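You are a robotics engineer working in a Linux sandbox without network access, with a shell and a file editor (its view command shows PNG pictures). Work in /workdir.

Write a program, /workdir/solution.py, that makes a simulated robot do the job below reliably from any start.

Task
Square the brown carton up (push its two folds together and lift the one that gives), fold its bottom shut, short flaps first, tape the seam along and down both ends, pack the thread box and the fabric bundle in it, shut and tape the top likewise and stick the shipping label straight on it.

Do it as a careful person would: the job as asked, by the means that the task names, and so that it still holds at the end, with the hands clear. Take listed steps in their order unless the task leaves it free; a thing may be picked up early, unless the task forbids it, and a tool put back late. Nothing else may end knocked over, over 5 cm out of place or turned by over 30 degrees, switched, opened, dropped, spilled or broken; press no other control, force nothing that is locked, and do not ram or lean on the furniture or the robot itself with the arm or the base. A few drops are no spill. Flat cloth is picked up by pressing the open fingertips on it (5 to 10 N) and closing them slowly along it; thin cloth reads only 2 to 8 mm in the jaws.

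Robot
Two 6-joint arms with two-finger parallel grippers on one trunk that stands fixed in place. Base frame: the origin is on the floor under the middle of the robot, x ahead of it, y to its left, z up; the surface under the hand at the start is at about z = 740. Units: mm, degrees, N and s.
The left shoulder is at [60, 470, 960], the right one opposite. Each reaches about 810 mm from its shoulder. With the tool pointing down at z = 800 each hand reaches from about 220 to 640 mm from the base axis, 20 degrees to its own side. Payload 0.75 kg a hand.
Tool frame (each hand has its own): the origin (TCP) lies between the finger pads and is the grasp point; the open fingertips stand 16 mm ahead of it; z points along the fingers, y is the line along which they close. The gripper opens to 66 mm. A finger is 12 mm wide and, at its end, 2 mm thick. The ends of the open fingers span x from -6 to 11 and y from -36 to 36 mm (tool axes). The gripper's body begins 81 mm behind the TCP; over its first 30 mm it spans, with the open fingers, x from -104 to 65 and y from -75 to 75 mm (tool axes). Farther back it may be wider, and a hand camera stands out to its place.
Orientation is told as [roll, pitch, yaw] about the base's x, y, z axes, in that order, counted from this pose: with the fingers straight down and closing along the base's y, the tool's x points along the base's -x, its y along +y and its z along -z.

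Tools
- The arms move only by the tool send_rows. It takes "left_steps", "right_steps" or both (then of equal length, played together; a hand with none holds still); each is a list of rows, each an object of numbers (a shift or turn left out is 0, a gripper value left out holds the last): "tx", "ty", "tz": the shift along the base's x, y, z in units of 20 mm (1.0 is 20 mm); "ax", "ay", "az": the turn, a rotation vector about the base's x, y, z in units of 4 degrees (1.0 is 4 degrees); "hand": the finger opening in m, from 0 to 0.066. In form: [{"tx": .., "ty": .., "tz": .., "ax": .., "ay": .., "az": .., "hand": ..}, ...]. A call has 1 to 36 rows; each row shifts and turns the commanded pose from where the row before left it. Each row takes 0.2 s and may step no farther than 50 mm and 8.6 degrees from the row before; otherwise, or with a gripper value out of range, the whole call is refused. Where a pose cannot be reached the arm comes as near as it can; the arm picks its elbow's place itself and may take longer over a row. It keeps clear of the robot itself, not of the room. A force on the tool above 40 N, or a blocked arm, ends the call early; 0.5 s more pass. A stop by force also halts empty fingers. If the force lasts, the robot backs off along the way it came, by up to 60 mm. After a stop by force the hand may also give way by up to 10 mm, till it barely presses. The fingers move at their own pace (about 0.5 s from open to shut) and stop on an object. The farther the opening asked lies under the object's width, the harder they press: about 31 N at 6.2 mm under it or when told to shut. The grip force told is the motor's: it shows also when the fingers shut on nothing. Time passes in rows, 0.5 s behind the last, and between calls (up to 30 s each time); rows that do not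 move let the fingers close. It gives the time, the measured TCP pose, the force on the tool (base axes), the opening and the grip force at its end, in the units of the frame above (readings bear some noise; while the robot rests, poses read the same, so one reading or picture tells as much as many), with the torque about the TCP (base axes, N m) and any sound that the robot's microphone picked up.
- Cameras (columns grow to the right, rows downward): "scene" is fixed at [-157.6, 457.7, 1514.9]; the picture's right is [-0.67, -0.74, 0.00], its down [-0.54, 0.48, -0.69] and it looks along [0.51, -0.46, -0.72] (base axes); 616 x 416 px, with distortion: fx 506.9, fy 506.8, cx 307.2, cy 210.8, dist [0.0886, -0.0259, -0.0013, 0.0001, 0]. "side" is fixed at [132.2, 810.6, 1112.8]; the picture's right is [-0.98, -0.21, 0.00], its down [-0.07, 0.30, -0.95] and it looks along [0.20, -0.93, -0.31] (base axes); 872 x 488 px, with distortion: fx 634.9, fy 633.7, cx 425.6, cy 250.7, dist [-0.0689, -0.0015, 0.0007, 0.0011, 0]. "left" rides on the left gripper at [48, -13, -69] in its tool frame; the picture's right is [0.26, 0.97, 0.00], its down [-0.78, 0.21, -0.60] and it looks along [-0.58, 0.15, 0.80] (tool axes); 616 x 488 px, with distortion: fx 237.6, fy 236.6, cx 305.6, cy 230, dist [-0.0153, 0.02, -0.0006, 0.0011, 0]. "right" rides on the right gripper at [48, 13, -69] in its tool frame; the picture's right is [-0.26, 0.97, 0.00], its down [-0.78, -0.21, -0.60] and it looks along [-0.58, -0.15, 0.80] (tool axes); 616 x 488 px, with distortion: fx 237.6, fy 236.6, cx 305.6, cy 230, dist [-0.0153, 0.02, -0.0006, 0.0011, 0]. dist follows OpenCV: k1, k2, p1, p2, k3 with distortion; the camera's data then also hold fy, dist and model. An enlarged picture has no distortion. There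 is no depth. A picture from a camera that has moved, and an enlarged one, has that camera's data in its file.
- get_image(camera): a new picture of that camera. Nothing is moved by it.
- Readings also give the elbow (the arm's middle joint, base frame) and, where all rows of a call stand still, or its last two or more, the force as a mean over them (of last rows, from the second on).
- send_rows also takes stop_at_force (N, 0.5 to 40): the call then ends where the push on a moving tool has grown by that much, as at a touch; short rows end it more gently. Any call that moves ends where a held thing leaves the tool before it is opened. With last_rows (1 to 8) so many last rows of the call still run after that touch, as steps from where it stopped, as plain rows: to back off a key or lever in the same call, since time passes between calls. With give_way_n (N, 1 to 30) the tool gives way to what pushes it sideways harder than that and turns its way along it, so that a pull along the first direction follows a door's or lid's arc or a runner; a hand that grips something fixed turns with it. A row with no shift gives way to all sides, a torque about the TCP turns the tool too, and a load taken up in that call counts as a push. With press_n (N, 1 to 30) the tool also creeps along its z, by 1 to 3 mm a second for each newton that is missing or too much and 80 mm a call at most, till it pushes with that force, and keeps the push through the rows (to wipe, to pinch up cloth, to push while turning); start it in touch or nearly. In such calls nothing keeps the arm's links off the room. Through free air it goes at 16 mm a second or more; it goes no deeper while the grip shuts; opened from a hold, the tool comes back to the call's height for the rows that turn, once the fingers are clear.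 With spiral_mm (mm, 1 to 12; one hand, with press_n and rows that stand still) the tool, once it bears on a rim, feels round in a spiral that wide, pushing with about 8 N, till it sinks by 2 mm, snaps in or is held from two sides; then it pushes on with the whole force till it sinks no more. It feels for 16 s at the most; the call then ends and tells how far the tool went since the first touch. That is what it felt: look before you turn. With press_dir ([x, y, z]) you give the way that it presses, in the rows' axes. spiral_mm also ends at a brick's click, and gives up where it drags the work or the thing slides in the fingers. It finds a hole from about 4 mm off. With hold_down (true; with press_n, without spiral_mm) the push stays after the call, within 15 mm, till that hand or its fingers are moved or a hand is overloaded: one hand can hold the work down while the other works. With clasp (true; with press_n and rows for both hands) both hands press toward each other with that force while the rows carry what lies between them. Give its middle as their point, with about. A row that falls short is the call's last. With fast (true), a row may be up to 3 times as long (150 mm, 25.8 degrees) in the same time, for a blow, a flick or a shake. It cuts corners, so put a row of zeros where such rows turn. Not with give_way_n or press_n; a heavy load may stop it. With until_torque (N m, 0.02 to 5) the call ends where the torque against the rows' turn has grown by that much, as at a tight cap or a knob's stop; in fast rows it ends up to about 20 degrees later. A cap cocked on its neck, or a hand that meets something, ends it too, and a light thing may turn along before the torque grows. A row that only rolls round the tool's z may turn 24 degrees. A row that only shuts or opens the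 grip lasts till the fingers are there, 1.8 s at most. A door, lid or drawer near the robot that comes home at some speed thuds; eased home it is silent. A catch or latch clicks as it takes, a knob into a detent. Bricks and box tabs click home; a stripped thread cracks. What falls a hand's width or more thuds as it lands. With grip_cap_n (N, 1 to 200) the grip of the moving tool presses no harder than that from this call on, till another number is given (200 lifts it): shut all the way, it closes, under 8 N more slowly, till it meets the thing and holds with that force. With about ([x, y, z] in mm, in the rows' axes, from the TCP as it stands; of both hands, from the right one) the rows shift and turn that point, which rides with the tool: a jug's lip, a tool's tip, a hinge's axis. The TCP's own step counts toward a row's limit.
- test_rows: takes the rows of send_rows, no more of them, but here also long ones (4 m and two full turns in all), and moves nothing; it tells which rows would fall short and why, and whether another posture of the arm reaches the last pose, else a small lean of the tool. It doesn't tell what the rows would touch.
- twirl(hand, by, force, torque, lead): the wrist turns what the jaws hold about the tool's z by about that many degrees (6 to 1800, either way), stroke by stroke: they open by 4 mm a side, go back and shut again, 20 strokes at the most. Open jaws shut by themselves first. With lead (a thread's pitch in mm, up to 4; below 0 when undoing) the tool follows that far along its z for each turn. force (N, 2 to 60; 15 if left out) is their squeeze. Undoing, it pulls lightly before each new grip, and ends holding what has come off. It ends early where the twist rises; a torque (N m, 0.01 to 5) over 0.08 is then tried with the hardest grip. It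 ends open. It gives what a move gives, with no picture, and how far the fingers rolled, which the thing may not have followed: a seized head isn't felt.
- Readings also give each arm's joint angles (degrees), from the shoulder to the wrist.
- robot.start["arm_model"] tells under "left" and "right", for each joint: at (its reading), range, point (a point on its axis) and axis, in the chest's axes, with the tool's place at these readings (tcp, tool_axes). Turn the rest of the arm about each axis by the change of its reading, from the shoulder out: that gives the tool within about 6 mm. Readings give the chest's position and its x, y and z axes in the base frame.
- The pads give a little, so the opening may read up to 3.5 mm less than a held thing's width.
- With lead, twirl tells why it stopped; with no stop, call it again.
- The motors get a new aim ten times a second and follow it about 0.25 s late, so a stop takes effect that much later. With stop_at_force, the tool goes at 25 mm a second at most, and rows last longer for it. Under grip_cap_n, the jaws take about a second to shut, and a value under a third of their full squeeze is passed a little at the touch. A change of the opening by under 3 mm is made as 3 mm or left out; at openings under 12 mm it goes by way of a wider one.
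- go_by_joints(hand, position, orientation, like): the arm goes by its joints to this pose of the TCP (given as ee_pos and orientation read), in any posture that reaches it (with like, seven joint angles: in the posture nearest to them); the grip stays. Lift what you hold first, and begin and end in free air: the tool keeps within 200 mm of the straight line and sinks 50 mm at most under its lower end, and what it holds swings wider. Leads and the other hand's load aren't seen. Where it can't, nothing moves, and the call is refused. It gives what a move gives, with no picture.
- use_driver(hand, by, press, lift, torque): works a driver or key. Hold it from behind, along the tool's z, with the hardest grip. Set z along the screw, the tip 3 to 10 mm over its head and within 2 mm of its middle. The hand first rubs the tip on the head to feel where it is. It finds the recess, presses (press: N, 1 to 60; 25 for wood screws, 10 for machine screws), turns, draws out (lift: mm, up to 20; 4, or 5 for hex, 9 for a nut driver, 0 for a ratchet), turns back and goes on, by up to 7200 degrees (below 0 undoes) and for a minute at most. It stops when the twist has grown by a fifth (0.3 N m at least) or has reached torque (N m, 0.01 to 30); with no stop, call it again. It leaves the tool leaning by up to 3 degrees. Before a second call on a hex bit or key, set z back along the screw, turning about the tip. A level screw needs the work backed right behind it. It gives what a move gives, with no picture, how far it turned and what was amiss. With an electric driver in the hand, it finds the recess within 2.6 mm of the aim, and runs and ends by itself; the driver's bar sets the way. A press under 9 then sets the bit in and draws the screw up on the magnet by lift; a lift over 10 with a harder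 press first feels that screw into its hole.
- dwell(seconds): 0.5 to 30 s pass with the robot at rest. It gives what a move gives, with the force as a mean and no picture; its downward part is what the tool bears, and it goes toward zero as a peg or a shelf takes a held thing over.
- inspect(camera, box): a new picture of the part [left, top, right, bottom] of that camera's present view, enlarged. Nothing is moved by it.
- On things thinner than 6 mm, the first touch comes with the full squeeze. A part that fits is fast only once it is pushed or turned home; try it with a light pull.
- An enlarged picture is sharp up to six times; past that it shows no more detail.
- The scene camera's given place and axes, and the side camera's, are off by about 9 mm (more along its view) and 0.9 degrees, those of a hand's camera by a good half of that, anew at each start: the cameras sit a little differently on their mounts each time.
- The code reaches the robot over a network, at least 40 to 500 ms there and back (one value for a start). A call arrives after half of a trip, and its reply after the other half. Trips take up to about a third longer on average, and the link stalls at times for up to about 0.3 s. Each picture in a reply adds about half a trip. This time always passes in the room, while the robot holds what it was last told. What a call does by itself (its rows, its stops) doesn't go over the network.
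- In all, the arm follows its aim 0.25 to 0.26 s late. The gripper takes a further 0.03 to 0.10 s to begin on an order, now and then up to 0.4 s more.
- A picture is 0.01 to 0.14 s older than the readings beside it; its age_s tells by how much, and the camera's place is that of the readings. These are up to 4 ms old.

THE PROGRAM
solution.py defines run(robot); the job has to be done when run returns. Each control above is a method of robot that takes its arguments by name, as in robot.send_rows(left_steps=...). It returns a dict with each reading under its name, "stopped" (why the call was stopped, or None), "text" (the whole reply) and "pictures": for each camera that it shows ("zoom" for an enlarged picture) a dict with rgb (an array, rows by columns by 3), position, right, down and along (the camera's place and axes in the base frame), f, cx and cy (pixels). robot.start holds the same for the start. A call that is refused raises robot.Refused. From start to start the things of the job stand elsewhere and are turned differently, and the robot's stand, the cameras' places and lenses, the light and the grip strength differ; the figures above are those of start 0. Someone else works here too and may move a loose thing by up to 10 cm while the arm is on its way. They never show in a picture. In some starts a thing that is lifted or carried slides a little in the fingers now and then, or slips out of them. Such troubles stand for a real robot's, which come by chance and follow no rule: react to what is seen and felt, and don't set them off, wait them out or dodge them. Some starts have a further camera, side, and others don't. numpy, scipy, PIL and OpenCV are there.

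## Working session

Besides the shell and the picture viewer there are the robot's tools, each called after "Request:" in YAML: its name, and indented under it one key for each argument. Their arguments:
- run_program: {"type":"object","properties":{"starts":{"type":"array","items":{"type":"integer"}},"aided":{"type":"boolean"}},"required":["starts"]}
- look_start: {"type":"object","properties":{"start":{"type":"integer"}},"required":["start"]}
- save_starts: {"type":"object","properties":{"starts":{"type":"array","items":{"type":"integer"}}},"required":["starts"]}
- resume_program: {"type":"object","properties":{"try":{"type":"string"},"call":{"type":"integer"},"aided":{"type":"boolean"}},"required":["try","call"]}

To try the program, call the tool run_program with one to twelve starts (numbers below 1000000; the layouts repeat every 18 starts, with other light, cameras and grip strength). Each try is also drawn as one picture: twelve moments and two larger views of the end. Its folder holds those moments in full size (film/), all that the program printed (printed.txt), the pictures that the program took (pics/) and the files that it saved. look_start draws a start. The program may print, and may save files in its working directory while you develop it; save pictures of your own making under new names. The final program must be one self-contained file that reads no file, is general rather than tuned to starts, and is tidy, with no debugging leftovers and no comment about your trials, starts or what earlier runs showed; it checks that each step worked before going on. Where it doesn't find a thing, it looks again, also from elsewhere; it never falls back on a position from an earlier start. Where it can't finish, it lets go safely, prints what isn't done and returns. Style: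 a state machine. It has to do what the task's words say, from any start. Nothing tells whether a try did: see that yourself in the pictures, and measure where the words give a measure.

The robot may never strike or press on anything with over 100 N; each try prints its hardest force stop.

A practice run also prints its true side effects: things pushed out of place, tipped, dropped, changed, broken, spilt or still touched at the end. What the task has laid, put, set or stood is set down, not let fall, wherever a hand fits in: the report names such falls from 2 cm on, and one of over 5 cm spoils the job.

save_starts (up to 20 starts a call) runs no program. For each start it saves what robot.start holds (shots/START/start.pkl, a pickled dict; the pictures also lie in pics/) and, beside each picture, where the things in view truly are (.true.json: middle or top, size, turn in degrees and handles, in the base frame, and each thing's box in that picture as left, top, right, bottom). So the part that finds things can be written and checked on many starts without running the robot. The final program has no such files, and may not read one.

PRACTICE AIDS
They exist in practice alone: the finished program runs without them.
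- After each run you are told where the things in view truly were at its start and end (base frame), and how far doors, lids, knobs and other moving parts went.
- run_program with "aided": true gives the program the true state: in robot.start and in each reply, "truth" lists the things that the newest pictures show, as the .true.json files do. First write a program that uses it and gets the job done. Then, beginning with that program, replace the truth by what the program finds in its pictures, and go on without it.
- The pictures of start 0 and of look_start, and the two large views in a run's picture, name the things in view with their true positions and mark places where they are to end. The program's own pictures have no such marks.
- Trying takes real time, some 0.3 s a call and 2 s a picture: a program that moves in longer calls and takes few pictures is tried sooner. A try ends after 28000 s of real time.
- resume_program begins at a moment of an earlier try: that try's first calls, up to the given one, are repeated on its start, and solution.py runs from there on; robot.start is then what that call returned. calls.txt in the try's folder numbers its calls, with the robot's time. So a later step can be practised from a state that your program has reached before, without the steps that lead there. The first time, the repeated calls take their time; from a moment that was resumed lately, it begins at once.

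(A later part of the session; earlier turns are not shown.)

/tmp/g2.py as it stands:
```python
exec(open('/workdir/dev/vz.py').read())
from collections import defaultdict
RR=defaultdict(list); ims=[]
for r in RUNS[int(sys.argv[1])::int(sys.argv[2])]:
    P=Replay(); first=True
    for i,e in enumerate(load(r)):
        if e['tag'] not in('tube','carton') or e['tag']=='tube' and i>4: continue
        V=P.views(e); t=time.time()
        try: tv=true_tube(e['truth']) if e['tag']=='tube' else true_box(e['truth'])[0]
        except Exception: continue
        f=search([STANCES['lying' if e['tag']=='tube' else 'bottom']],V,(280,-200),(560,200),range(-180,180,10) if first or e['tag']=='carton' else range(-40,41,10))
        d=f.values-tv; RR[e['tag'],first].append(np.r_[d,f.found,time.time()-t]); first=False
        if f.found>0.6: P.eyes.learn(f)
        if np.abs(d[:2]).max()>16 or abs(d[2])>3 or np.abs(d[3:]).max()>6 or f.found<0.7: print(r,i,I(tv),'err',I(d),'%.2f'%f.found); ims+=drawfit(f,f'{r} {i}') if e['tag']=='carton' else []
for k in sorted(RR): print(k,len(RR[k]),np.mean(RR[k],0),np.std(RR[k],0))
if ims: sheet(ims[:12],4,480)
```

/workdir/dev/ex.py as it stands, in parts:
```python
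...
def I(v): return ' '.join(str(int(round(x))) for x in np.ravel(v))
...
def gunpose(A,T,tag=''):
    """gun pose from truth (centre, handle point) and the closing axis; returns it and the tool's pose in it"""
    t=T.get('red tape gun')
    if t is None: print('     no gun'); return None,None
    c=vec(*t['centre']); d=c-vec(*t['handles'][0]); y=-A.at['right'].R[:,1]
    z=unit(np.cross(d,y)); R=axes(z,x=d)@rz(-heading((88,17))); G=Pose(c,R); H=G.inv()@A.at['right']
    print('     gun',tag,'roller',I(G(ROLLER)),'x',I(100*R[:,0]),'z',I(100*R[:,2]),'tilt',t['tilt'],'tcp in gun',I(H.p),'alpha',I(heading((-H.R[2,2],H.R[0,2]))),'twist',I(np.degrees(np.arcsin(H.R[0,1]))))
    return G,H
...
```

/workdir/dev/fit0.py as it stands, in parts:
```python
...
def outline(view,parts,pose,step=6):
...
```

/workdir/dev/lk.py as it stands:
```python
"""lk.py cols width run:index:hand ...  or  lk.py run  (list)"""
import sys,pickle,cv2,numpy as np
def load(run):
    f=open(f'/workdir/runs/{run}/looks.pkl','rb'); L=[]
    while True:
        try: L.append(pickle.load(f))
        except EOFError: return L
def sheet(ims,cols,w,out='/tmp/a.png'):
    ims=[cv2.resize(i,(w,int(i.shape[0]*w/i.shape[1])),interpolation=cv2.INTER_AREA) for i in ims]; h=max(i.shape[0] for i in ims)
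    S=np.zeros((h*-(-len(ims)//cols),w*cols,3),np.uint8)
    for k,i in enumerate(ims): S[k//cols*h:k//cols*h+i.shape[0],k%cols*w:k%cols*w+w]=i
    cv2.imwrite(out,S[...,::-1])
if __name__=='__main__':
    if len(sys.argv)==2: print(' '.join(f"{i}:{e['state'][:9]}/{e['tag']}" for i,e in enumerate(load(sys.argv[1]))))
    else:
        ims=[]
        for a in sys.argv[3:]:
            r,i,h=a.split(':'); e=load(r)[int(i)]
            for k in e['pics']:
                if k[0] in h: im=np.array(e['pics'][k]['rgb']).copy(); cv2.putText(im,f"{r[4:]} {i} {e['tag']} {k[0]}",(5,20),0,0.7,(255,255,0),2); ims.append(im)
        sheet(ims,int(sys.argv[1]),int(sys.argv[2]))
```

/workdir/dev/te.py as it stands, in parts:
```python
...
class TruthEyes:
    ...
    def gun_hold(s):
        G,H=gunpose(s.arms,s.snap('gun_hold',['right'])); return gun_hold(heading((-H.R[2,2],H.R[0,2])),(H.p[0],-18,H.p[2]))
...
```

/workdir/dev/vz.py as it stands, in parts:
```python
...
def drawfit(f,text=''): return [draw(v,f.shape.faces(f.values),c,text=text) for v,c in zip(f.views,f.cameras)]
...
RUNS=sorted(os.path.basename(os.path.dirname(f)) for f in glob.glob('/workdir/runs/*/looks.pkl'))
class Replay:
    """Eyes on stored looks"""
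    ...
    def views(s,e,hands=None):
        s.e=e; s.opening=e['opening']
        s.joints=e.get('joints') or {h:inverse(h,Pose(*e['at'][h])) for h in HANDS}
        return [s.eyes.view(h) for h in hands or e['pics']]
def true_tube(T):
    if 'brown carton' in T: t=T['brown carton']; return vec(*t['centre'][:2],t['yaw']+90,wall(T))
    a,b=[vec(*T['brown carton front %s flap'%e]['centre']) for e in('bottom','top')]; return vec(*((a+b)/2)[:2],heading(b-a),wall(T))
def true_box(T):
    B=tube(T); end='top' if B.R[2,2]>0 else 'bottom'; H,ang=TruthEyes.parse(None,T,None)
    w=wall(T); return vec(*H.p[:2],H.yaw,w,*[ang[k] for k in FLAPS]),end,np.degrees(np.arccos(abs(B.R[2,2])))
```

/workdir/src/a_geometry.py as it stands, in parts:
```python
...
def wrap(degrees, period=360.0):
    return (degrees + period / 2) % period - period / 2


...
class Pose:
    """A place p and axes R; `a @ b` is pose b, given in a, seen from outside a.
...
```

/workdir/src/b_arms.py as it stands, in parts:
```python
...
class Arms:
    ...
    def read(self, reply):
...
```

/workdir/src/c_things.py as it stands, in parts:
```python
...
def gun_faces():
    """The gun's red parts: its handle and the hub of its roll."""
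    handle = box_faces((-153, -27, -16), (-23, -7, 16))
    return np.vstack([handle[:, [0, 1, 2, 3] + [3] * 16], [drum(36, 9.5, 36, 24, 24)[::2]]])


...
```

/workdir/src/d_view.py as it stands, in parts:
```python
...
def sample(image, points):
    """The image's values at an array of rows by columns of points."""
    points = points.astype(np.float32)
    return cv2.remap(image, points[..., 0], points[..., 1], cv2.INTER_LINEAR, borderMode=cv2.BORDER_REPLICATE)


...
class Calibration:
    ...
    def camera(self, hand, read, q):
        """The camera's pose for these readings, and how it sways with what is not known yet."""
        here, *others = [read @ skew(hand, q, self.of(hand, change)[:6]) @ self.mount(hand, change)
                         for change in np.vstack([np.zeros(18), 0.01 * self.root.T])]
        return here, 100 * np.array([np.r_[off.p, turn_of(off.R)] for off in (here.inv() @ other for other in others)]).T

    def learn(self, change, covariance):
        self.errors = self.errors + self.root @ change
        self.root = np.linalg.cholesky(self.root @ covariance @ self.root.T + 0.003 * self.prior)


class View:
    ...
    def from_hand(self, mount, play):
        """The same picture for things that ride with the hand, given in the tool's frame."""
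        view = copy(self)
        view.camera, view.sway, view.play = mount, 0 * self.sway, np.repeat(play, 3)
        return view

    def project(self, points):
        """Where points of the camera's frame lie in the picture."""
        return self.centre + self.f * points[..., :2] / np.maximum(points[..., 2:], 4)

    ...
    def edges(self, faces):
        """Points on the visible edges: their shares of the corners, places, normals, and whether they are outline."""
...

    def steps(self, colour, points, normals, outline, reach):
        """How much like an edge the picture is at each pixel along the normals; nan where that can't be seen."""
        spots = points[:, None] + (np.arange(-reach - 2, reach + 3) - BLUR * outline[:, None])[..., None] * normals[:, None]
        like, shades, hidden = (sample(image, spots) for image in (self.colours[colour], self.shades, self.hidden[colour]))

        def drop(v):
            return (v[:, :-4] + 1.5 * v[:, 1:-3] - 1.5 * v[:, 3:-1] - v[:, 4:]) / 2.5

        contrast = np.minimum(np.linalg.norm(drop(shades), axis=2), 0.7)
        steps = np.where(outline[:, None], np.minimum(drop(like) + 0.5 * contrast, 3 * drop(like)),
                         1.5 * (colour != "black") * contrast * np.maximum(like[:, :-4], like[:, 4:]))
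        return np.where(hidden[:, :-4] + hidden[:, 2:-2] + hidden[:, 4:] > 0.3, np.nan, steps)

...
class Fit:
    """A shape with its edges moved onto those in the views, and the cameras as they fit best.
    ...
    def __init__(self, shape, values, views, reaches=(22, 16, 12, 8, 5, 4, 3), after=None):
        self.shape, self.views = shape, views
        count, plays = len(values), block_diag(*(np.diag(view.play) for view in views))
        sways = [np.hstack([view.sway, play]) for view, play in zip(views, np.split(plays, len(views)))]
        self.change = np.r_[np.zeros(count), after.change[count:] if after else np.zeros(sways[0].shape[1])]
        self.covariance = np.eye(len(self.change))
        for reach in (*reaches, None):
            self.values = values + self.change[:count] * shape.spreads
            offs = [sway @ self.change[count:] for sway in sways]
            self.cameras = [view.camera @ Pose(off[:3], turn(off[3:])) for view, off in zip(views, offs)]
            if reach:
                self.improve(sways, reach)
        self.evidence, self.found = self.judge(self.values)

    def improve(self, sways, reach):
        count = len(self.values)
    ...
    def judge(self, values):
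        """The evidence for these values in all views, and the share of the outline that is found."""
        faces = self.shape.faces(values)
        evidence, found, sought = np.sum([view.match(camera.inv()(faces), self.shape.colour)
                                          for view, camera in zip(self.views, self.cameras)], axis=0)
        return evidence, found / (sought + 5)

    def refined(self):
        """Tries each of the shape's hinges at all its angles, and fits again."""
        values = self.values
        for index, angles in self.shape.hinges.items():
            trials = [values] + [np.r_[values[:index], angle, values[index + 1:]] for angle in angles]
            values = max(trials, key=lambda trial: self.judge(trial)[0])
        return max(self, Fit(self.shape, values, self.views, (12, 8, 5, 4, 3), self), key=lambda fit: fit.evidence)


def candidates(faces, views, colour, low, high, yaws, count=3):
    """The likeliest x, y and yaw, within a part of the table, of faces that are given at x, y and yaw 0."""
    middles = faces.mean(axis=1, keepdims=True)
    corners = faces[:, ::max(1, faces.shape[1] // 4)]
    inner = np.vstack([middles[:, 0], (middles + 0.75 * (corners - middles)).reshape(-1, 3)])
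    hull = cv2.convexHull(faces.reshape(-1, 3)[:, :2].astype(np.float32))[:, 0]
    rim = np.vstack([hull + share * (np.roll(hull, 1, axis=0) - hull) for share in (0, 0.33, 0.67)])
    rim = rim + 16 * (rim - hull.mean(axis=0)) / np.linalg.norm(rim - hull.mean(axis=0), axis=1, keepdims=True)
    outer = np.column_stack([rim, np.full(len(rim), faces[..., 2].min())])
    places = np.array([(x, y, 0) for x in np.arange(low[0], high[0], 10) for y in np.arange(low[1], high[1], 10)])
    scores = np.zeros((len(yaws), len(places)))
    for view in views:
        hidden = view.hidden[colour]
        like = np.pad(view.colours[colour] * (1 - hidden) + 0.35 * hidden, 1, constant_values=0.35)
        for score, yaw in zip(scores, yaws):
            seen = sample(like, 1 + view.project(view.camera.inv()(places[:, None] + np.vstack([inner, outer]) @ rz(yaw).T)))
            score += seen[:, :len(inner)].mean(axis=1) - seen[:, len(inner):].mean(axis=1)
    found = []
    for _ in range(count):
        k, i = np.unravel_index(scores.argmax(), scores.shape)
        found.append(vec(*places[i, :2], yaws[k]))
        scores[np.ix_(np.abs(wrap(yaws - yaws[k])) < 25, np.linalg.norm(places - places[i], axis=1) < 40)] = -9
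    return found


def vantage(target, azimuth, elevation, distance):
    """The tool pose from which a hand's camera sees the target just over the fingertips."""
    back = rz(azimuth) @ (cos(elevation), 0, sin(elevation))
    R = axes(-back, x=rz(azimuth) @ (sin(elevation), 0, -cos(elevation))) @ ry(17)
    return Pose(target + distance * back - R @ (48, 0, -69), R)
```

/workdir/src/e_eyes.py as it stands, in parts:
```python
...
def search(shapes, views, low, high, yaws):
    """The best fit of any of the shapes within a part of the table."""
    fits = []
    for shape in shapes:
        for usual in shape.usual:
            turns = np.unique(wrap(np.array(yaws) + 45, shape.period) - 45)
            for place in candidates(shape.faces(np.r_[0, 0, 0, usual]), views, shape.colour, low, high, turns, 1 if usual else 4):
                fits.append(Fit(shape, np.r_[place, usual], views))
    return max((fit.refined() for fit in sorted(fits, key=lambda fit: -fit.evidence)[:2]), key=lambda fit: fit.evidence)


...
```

View /tmp/a.png

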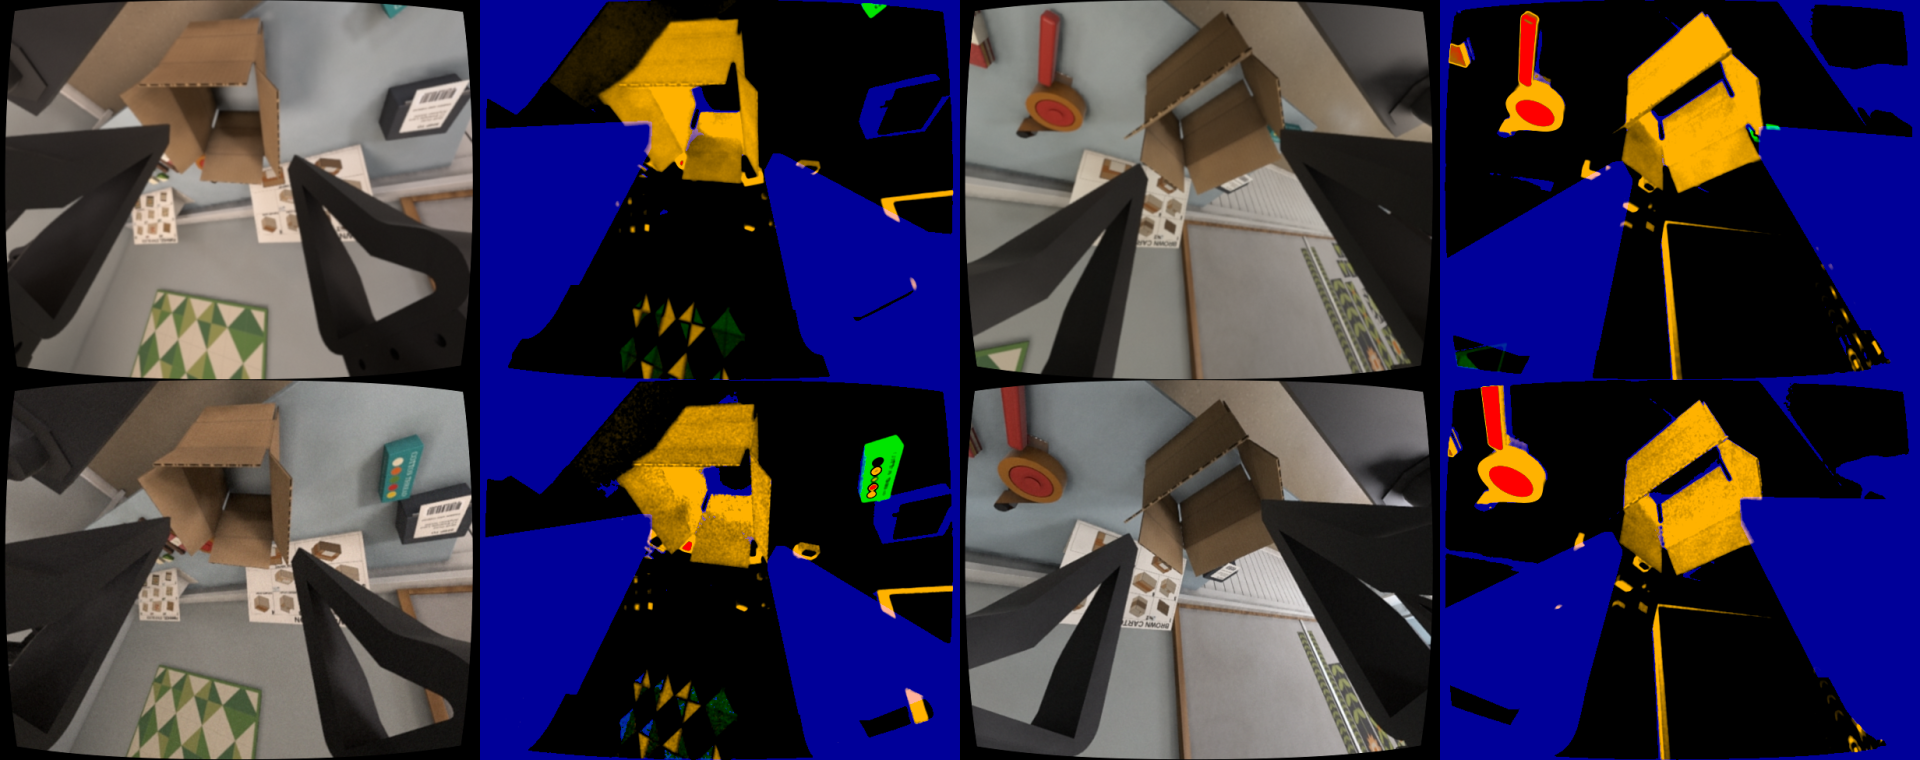

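```bash
cd /workdir; python3 - <<'E'
s=open('src/d_view.py').read()
a=s.index('def candidates('); b=s.index('def vantage')
s=s[:a]+'''def candidates(faces, views, colour, low, high, yaws, count):
    """The likeliest x, y and yaw, within a part of the table, of faces that are given at x, y and yaw 0."""
    middles = faces.mean(axis=1, keepdims=True)
    inner = (middles + 0.75 * (faces[:, ::faces.shape[1] // 4] - middles)).reshape(-1, 3)
    places = np.array([(x, y, 0) for x in np.arange(low[0], high[0], 10) for y in np.arange(low[1], high[1], 10)])
    scores = np.zeros((len(yaws), len(places)))
    for view in views:
        hidden = view.hidden[colour]
        like = np.pad(view.colours[colour] * (1 - hidden) + 0.35 * hidden, 1, constant_values=0.35)
        shifts = (places - places.mean(axis=0)) @ view.camera.R
        for score, yaw in zip(scores, yaws):
            seen_from = view.camera.inv() @ Pose(places.mean(axis=0), rz(yaw))
            spots, normals = view.outline(seen_from(faces))
            outer = (spots + 13 * np.pad(normals, ((0, 0), (0, 1))))[::1 + len(spots) // 40]
            for sign, points in ((1, seen_from(inner)), (-1, outer)):
                if len(points):
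                    score += sign * sample(like, 1 + view.project(shifts[:, None] + points)).mean(axis=1)
    found = []
    for _ in range(count):
        k, i = np.unravel_index(scores.argmax(), scores.shape)
        found.append(vec(*places[i, :2], yaws[k]))
        scores[np.ix_(np.abs(wrap(yaws - yaws[k])) < 25, np.linalg.norm(places - places[i], axis=1) < 40)] = -9
    return found


'''+s[b:]
s=s.replace('''    def steps(self, colour''','''    def outline(self, faces):
        """Points on the faces' outline, in the camera's frame, and their normals in the picture."""
        (a, b, share), _, normals, outline = self.edges(faces)
        corners = faces.reshape(-1, 3)
        return (corners[a] + share * (corners[b] - corners[a]))[outline], normals[outline]

    def steps(self, colour''')
open('src/d_view.py','w').write(s)
s=open('src/e_eyes.py').read()
s=s.replace("1 if usual else 4","2 if usual else 4")
open('src/e_eyes.py','w').write(s)
E
export OMP_NUM_THREADS=1; (python3 /tmp/g2.py 0 2 > /tmp/o0 &  python3 /tmp/g2.py 1 2 > /tmp/o1; wait); cat /tmp/o0 /tmp/o1
```

```text
078_start32 13 408 -51 -19 90 90 88 90 90 err 7 1 1 -1 -41 -2 -7 -8 0.95
078_start9 8 348 1 -88 85 0 0 -3 -5 err 45 -32 94 1 -51 68 40 90 0.41
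078_start9 12 396 -52 -16 89 90 -37 90 92 err 1 -5 1 -1 -44 10 -5 -1 0.81
('carton', False) 12 [  8.5  -3.9   8.   -0.1 -12.1   6.    1.9   6.7   0.9   1.8] [11.3  8.7 25.8  0.7 19.3 19.  11.6 25.1  0.1  0.4]
('tube', False) 14 [ 7.3 -0.3 -0.1 -0.1  1.   0.9] [2.9 3.  0.8 0.2 0.  0.1]
('tube', True) 11 [ 6.1 -1.  -0.1 -0.4  1.   1.8] [3.3 3.5 0.8 0.7 0.  0.2]
078_start16 12 422 16 -7 88 90 -8 90 90 err 3 -2 1 -1 -47 1 -6 -10 0.86
079_start1 14 424 -5 -5 91 90 6 90 90 err 2 -4 0 -1 -2 0 -7 -8 0.89
079_start1 17 446 -55 -18 92 90 88 90 90 err 0 -6 1 -2 -3 -2 -9 0 0.81
079_start1 20 415 -66 -31 87 90 90 90 90 err 2 -5 0 0 -39 -5 -61 -77 0.83
079_start13 12 399 -54 -22 92 87 90 90 90 err 2 -4 0 -1 4 -1 0 -69 0.93
079_start6 15 386 -10 6 90 90 12 90 90 err 3 -1 -1 -1 -2 0 -7 -2 0.89
('carton', False) 27 [ 2.1 -2.4 -0.1 -0.1 -3.9 -0.2 -3.8 -6.5  0.9  1.9] [ 2.3  1.9  0.9  0.5 11.2  2.  11.6 19.   0.   0.5]
('tube', False) 13 [ 3.5 -2.4 -0.2  0.   1.   0.9] [3.9 2.8 0.6 0.2 0.  0.2]
('tube', True) 10 [ 5.1 -2.4 -0.6 -0.2  1.   1.9] [3.7 4.  0.6 0.4 0.  0.3]
```

```bash
cd /workdir; cat > /tmp/g4.py <<'E'
exec(open('/workdir/dev/vz.py').read())
P=Replay(); L=load('078_start9')
for e in L[:8]:
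    if e['tag']=='tube':
        f=Fit(STANCES['lying'],true_tube(e['truth']),P.views(e)); P.eyes.learn(f)
e=L[8]; V=P.views(e); tv=true_box(e['truth']); print(tv); S=STANCES['bottom']
f=Fit(S,tv[0],V); print(f.values,f.evidence,f.found); ims=drawfit(f)
for u in S.usual:
    for c in candidates(S.faces(np.r_[0,0,0,u]),V,'brown',(280,-200),(560,200),np.arange(-135,45,10),2):
        f=Fit(S,np.r_[c,u],V); print(c,f.values,round(f.evidence),round(f.found,2))
sheet(ims,2,616)
E
python3 /tmp/g4.py
```

```text
(array([348.5,   1. , -87.9,  85.2,  -0. ,   0.4,  -3. ,  -5.1]), 'bottom', np.float64(0.0))
[351.9   0.8 -87.   84.9  -1.3   1.7  -3.4  -5.2] 395.67698669433594 0.9512195121951219
[350.   0. -85.] [352.3   1.  -87.2  85.6  -1.2   1.7  -3.2  -5.4] 395 0.94
[380.  10. -35.] [371.   11.6 -31.3  90.3  -6.9  -4.9  -0.9  -4.7] 183 0.28
[380.  10. -55.] [378.8  -0.7 -52.5  87.5  -5.5 -20.6  -2.4  -5. ] 190 0.32
[380.   0.  35.] [373.3 -11.8  29.6  90.5 -15.6 -14.6   2.9   0.8] 182 0.28
[ 380.   10. -125.] [ 373.9    8.1 -109.4   90.4  -15.7  -37.9   72.6   75.9] 216 0.4
[390.  10. -35.] [375.8  10.2 -34.7  88.7  -5.3 -12.8  76.   76.7] 185 0.24
[390. -20.   5.] [374.5 -26.9   4.5  92.3  48.7  47.8  77.1  78. ] 222 0.31
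[350.   0. -85.] [352.2  -1.1 -87.6  86.3  57.5  53.8  77.8  80.2] 237 0.47
[440.  10. -75.] [442.7  -2.1 -78.   92.2  52.4  92.5  87.4  81. ] 178 0.45
[350.   0. -85.] [352.4  -1.8 -87.7  86.7  80.6  77.   90.   90. ] 233 0.51
```

View /tmp/a.png

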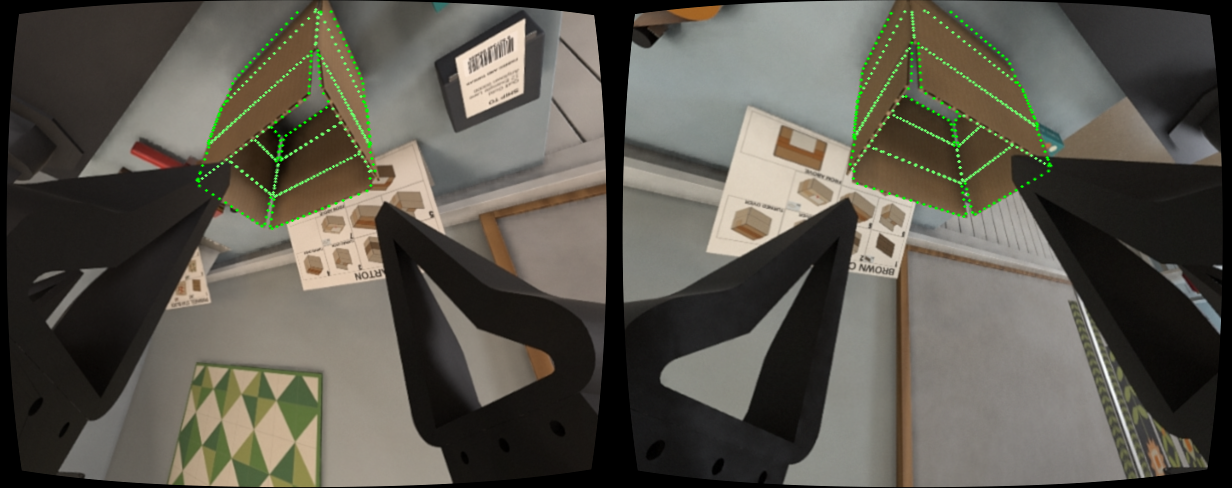

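```bash
cd /workdir; sed -i 's/np.arange(-135,45,10)/np.arange(-130,45,10)/; s/for u in S.usual:/for u in S.usual[:1]:/; s/,2):$/,5):/; s/for e in L\[:8\]/for e in L[:5]/' /tmp/g4.py; python3 /tmp/g4.py
```

```text
(array([348.5,   1. , -87.9,  85.2,  -0. ,   0.4,  -3. ,  -5.1]), 'bottom', np.float64(0.0))
[352.   -0.  -86.9  84.9  -1.3   1.7  -3.3  -5.4] 394.8612518310547 0.9509803921568627
[370.   0. -50.] [372.3   2.1 -48.9  88.2  -2.7  -8.7  -2.7  -4.6] 180 0.3
[350. -10. -80.] [352.3   0.1 -87.1  85.5  -1.2   1.6  -3.2  -5.5] 396 0.95
[390. -10.  40.] [385.9 -17.   36.   90.6  -7.9   1.2   9.5  -3.6] 190 0.31
[ 380.    0. -130.] [ 389.7   -5.7 -129.7   92.5   -2.3  -10.3   -3.9    4.3] 183 0.32
[380. -20.  10.] [370.3 -25.7   4.   92.6 -10.5  -4.   22.2  13.5] 261 0.39
```

```bash
cd /workdir; python3 - <<'E'
s=open('src/d_view.py').read()
s=s.replace('''            spots, normals = view.outline(seen_from(faces))
            outer = (spots + 13 * np.pad(normals, ((0, 0), (0, 1))))[::1 + len(spots) // 40]
            for sign, points in ((1, seen_from(inner)), (-1, outer)):
''','''            spots, normals = view.outline(seen_from(faces))
            some = slice(None, None, 1 + len(spots) // 40)
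            spots, outward = spots[some], np.pad(normals[some], ((0, 0), (0, 1)))
            for sign, points in ((0.4, seen_from(inner)), (0.6, spots - 7 * outward), (-1, spots + 9 * outward)):
''')
open('src/d_view.py','w').write(s)
E
python3 /tmp/g4.py; cat > /tmp/g5.py <<'E'
exec(open('/workdir/dev/vz.py').read())
from collections import defaultdict
RR=defaultdict(list); ims=[]
NAMES={'thread box':'thread box','label':'shipping label','fabric bundle':'fabric bundle','tape gun':'red tape gun'}
for r in RUNS:
    P=Replay()
    for i,e in enumerate(load(r)):
        if e['tag']=='tube' and i<1: P.eyes.learn(Fit(STANCES['lying'],true_tube(e['truth']),P.views(e),(30,22,16,12,8,5,4,3)))
        if e['tag']!='survey': continue
        h=list(e['pics'])[0]; V=P.views(e)
        for n in (('thread box','label') if h=='left' else ('fabric bundle','tape gun')):
            t=e['truth'].get(NAMES[n]); t0=time.time()
            if t is None: continue
            f=search([THINGS[n]],V,(200,100) if h=='left' else (200,-620),(780,480) if h=='left' else (780,-200),range(-180,180,10))
            d=f.values-vec(*t['centre'][:2],t['yaw']+90*(n=='label')); d[2]=wrap(d[2],f.shape.period); RR[n].append(np.r_[d,f.found*100,f.evidence,time.time()-t0])
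            if np.abs(d[:2]).max()>16 or abs(d[2])>4 or f.found<0.7: print(r,i,n,I(t['centre']),'err',I(d),'%.2f'%f.found); ims+=drawfit(f,f'{r} {i}')
for k in sorted(RR): print(k,len(RR[k]),np.mean(RR[k],0),np.std(RR[k],0))
if ims: sheet(ims[:12],4,480)
E
python3 /tmp/g5.py
```

```text
(array([348.5,   1. , -87.9,  85.2,  -0. ,   0.4,  -3. ,  -5.1]), 'bottom', np.float64(0.0))
[352.   -0.  -86.9  84.9  -1.3   1.7  -3.3  -5.4] 394.8612518310547 0.9509803921568627
[360.   0. -90.] [352.7   0.2 -87.2  85.6  -1.2   1.6  -3.1  -5.5] 395 0.94
[370.   0. -50.] [372.3   2.1 -48.9  88.2  -2.7  -8.7  -2.7  -4.6] 180 0.3
[360. -20.  30.] [364.5 -12.9  25.5  86.8  -4.4 -21.6  11.5   1.2] 218 0.36
[ 390.   10. -130.] [ 393.9   -8.3 -141.2   92.    -1.9   -8.5   -5.7    2.3] 177 0.27
[400.   0.  40.] [396.4 -10.3  39.4  92.7  12.6  -1.2   1.1  -6. ] 162 0.28
072_start11 2 tape gun 374 -366 769 err 56 -21 106 0.50
072_start20 1 label 485 263 815 err -105 112 -36 0.36
072_start81 2 tape gun 374 -366 769 err 57 -11 108 0.45
076_start29 2 tape gun 374 -366 769 err 59 -20 105 0.61
076_start9 2 tape gun 374 -366 769 err 57 -7 108 0.48
078_start9 2 tape gun 374 -366 769 err 57 -6 108 0.49
079_start11 2 tape gun 374 -366 769 err 56 -21 106 0.51
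079_start3 2 fabric bundle 650 -484 759 err -181 134 1 0.29
fabric bundle 28 [-4.5 -0.2 -0.5 80.7 50.2  0.3] [34.  26.4  1.3 10.6 12.5  0. ]
label 21 [-7.3  7.9 -1.7 82.6 42.2  0.2] [22.2 23.7  7.6 10.7 15.8  0. ]
tape gun 21 [17.8 -7.4 30.6 80.4 76.5  0.4] [25.   5.9 48.2 19.3 23.4  0. ]
thread box 21 [ 2.1  2.8  0.1 93.5 74.6  0.2] [ 3.2  2.5  1.2  1.  12.2  0. ]
```

View /tmp/a.png

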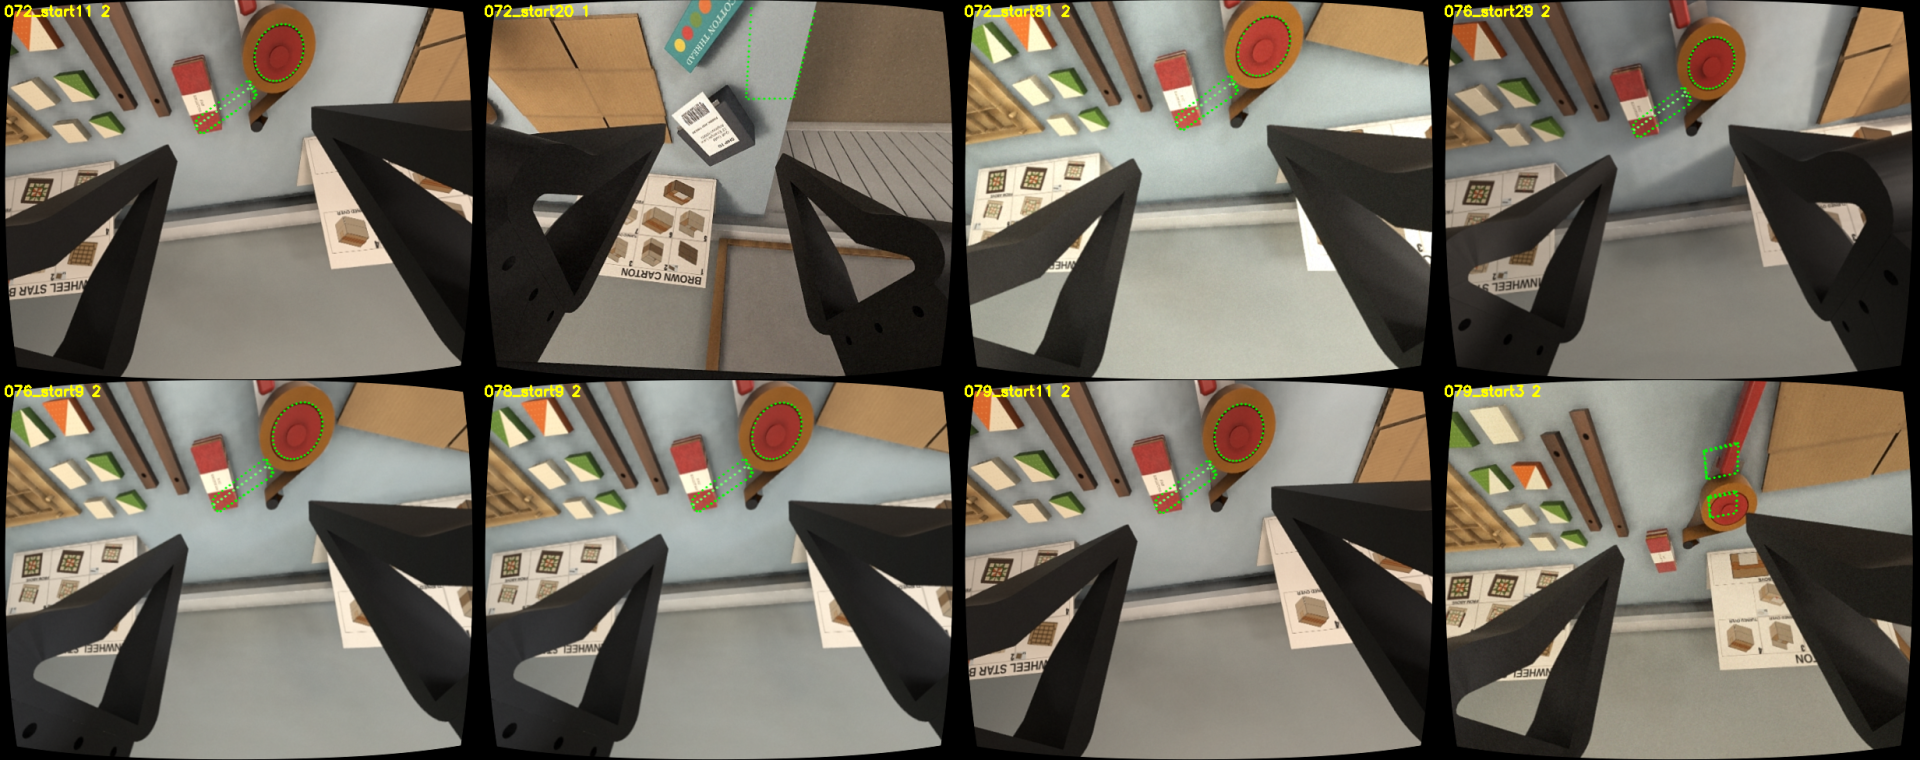

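```bash
cd /workdir; python3 - <<'E'
s=open('src/d_view.py').read()
s=s.replace("        self.evidence, self.found = self.judge(self.values)\n","        evidence, self.found = self.judge(self.values)\n        self.merit = evidence * self.found\n").replace("fit.evidence","fit.merit")
open('src/d_view.py','w').write(s)
s=open('src/e_eyes.py').read()
s=s.replace("fit.evidence","fit.merit").replace("2 if usual else 4","2 if usual else 6")
open('src/e_eyes.py','w').write(s)
E
sed -i 's/f.evidence/f.merit/g' /tmp/g5.py; python3 /tmp/g5.py | grep -v "374 -366"; cat > /tmp/g6.py <<'E'
exec(open('/workdir/dev/vz.py').read())
ims=[]
for r in RUNS:
    L=load(r)
    if not any(e['tag']=='pregrasp' for e in L): continue
    P=Replay()
    for i,e in enumerate(L):
        if e['tag']=='tube' and i<1: P.eyes.learn(Fit(STANCES['lying'],true_tube(e['truth']),P.views(e),(30,22,16,12,8,5,4,3)))
        if e['tag']=='survey' and 'right' in e['pics']: g=search([THINGS['tape gun']],P.views(e),(200,-620),(780,-200),range(-180,180,10)); t=e['truth'].get('red tape gun')
        if e['tag']=='pregrasp':
            f=Fit(THINGS['tape gun'],g.values,P.views(e,['right'])); print(r,i,g.values,f.values,t and t['centre'],f.found); ims+=drawfit(f,r)
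        if e['tag']=='gun_hold':
            v=P.views(e,['right'])[0]; v=v.from_hand(v.mount,(0.5,0.3))
            S=Shape(lambda x:gun_hold(x[0],(x[1],-18,x[2])).inv()(gun_faces()),'red',vec(8,10,5))
            f=max((Fit(S,vec(a,-56,0),[v]) for a in (35,45,55)),key=lambda f:f.merit); print(r,i,f.values,f.found); ims+=drawfit(f,r)
            A=type('A',(),{'at':{'right':Pose(*e['at']['right'])}}); gunpose(A,e['truth'])
sheet(ims[:12],4,480)
E
python3 /tmp/g6.py | cut -c1-170
```

```text
072_start20 1 thread box 337 265 762 err -3 -2 7 0.63
079_start3 2 fabric bundle 650 -484 759 err -181 134 1 0.29
fabric bundle 28 [-4.3  0.1 -0.5 81.  41.8  0.3] [34.  26.3  1.3 10.6 12.8  0. ]
label 21 [-1.4  2.4 -0.2 85.  35.4  0.2] [ 3.7  3.4  0.7  2.7 13.3  0. ]
tape gun 21 [10.  -5.4 15.7 84.5 70.2  0.4] [19.6  2.9 37.6 16.1 26.5  0. ]
thread box 21 [ 1.7  2.6  0.4 92.2 68.7  0.2] [ 3.4  2.4  1.7  6.5 14.9  0. ]
078_start16 14 [ 425.4 -367.    11.1] [ 423.3 -368.9   10.3] None 0.868020304568528
078_start16 15 [ 49.6 -60.7   6.3] 0.7560975609756098
     gun  roller 519 -412 860 x 67 5 -74 z 73 7 67 tilt 47 tcp in gun -56 -18 -3 alpha 53 twist 1
078_start32 15 [ 470.6 -345.1   11.9] [ 467.6 -341.6   12.2] None 0.9481865284974094
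078_start32 16 [ 49.5 -62.4   9.8] 0.8552631578947368
     gun  roller 558 -381 855 x 66 8 -75 z 74 10 66 tilt 50 tcp in gun -57 -21 0 alpha 53 twist 1
078_start32 17 [ 50.7 -63.    9.5] 0.7483443708609272
     gun  roller 528 -76 878 x 18 3 -98 z -30 -95 -8 tilt 96 tcp in gun -52 -19 -2 alpha 58 twist 4
078_start5 14 [ 453.8 -360.5    8.5] [ 446.3 -355.     9.4] None 0.8511904761904762
078_start5 15 [ 49.  -60.1   1.2] 0.7913043478260869
     gun  roller 540 -393 845 x 62 9 -78 z 78 10 62 tilt 51 tcp in gun -59 -16 -4 alpha 56 twist -1
078_start5 16 [ 50.4 -57.8  -1.4] 0.7933884297520661
     gun  roller 479 -140 868 x 17 -15 -97 z -32 -94 8 tilt 84 tcp in gun -65 -20 -7 alpha 51 twist 1
078_start9 14 [ 431.1 -372.5  117.8] [ 432.2 -379.8  116.8] None 0.8913043478260869
078_start9 15 [ 48.  -60.8  10.4] 0.7246376811594203
     gun  roller 463 -418 858 x 66 3 -75 z 75 11 65 tilt 49 tcp in gun -57 -15 -2 alpha 53 twist 4
078_start9 16 [ 51.7 -57.6   5. ] 0.8319327731092437
     gun  roller 532 -85 870 x 26 -9 -96 z -27 -96 2 tilt 90 tcp in gun -59 -13 8 alpha 53 twist -3
```

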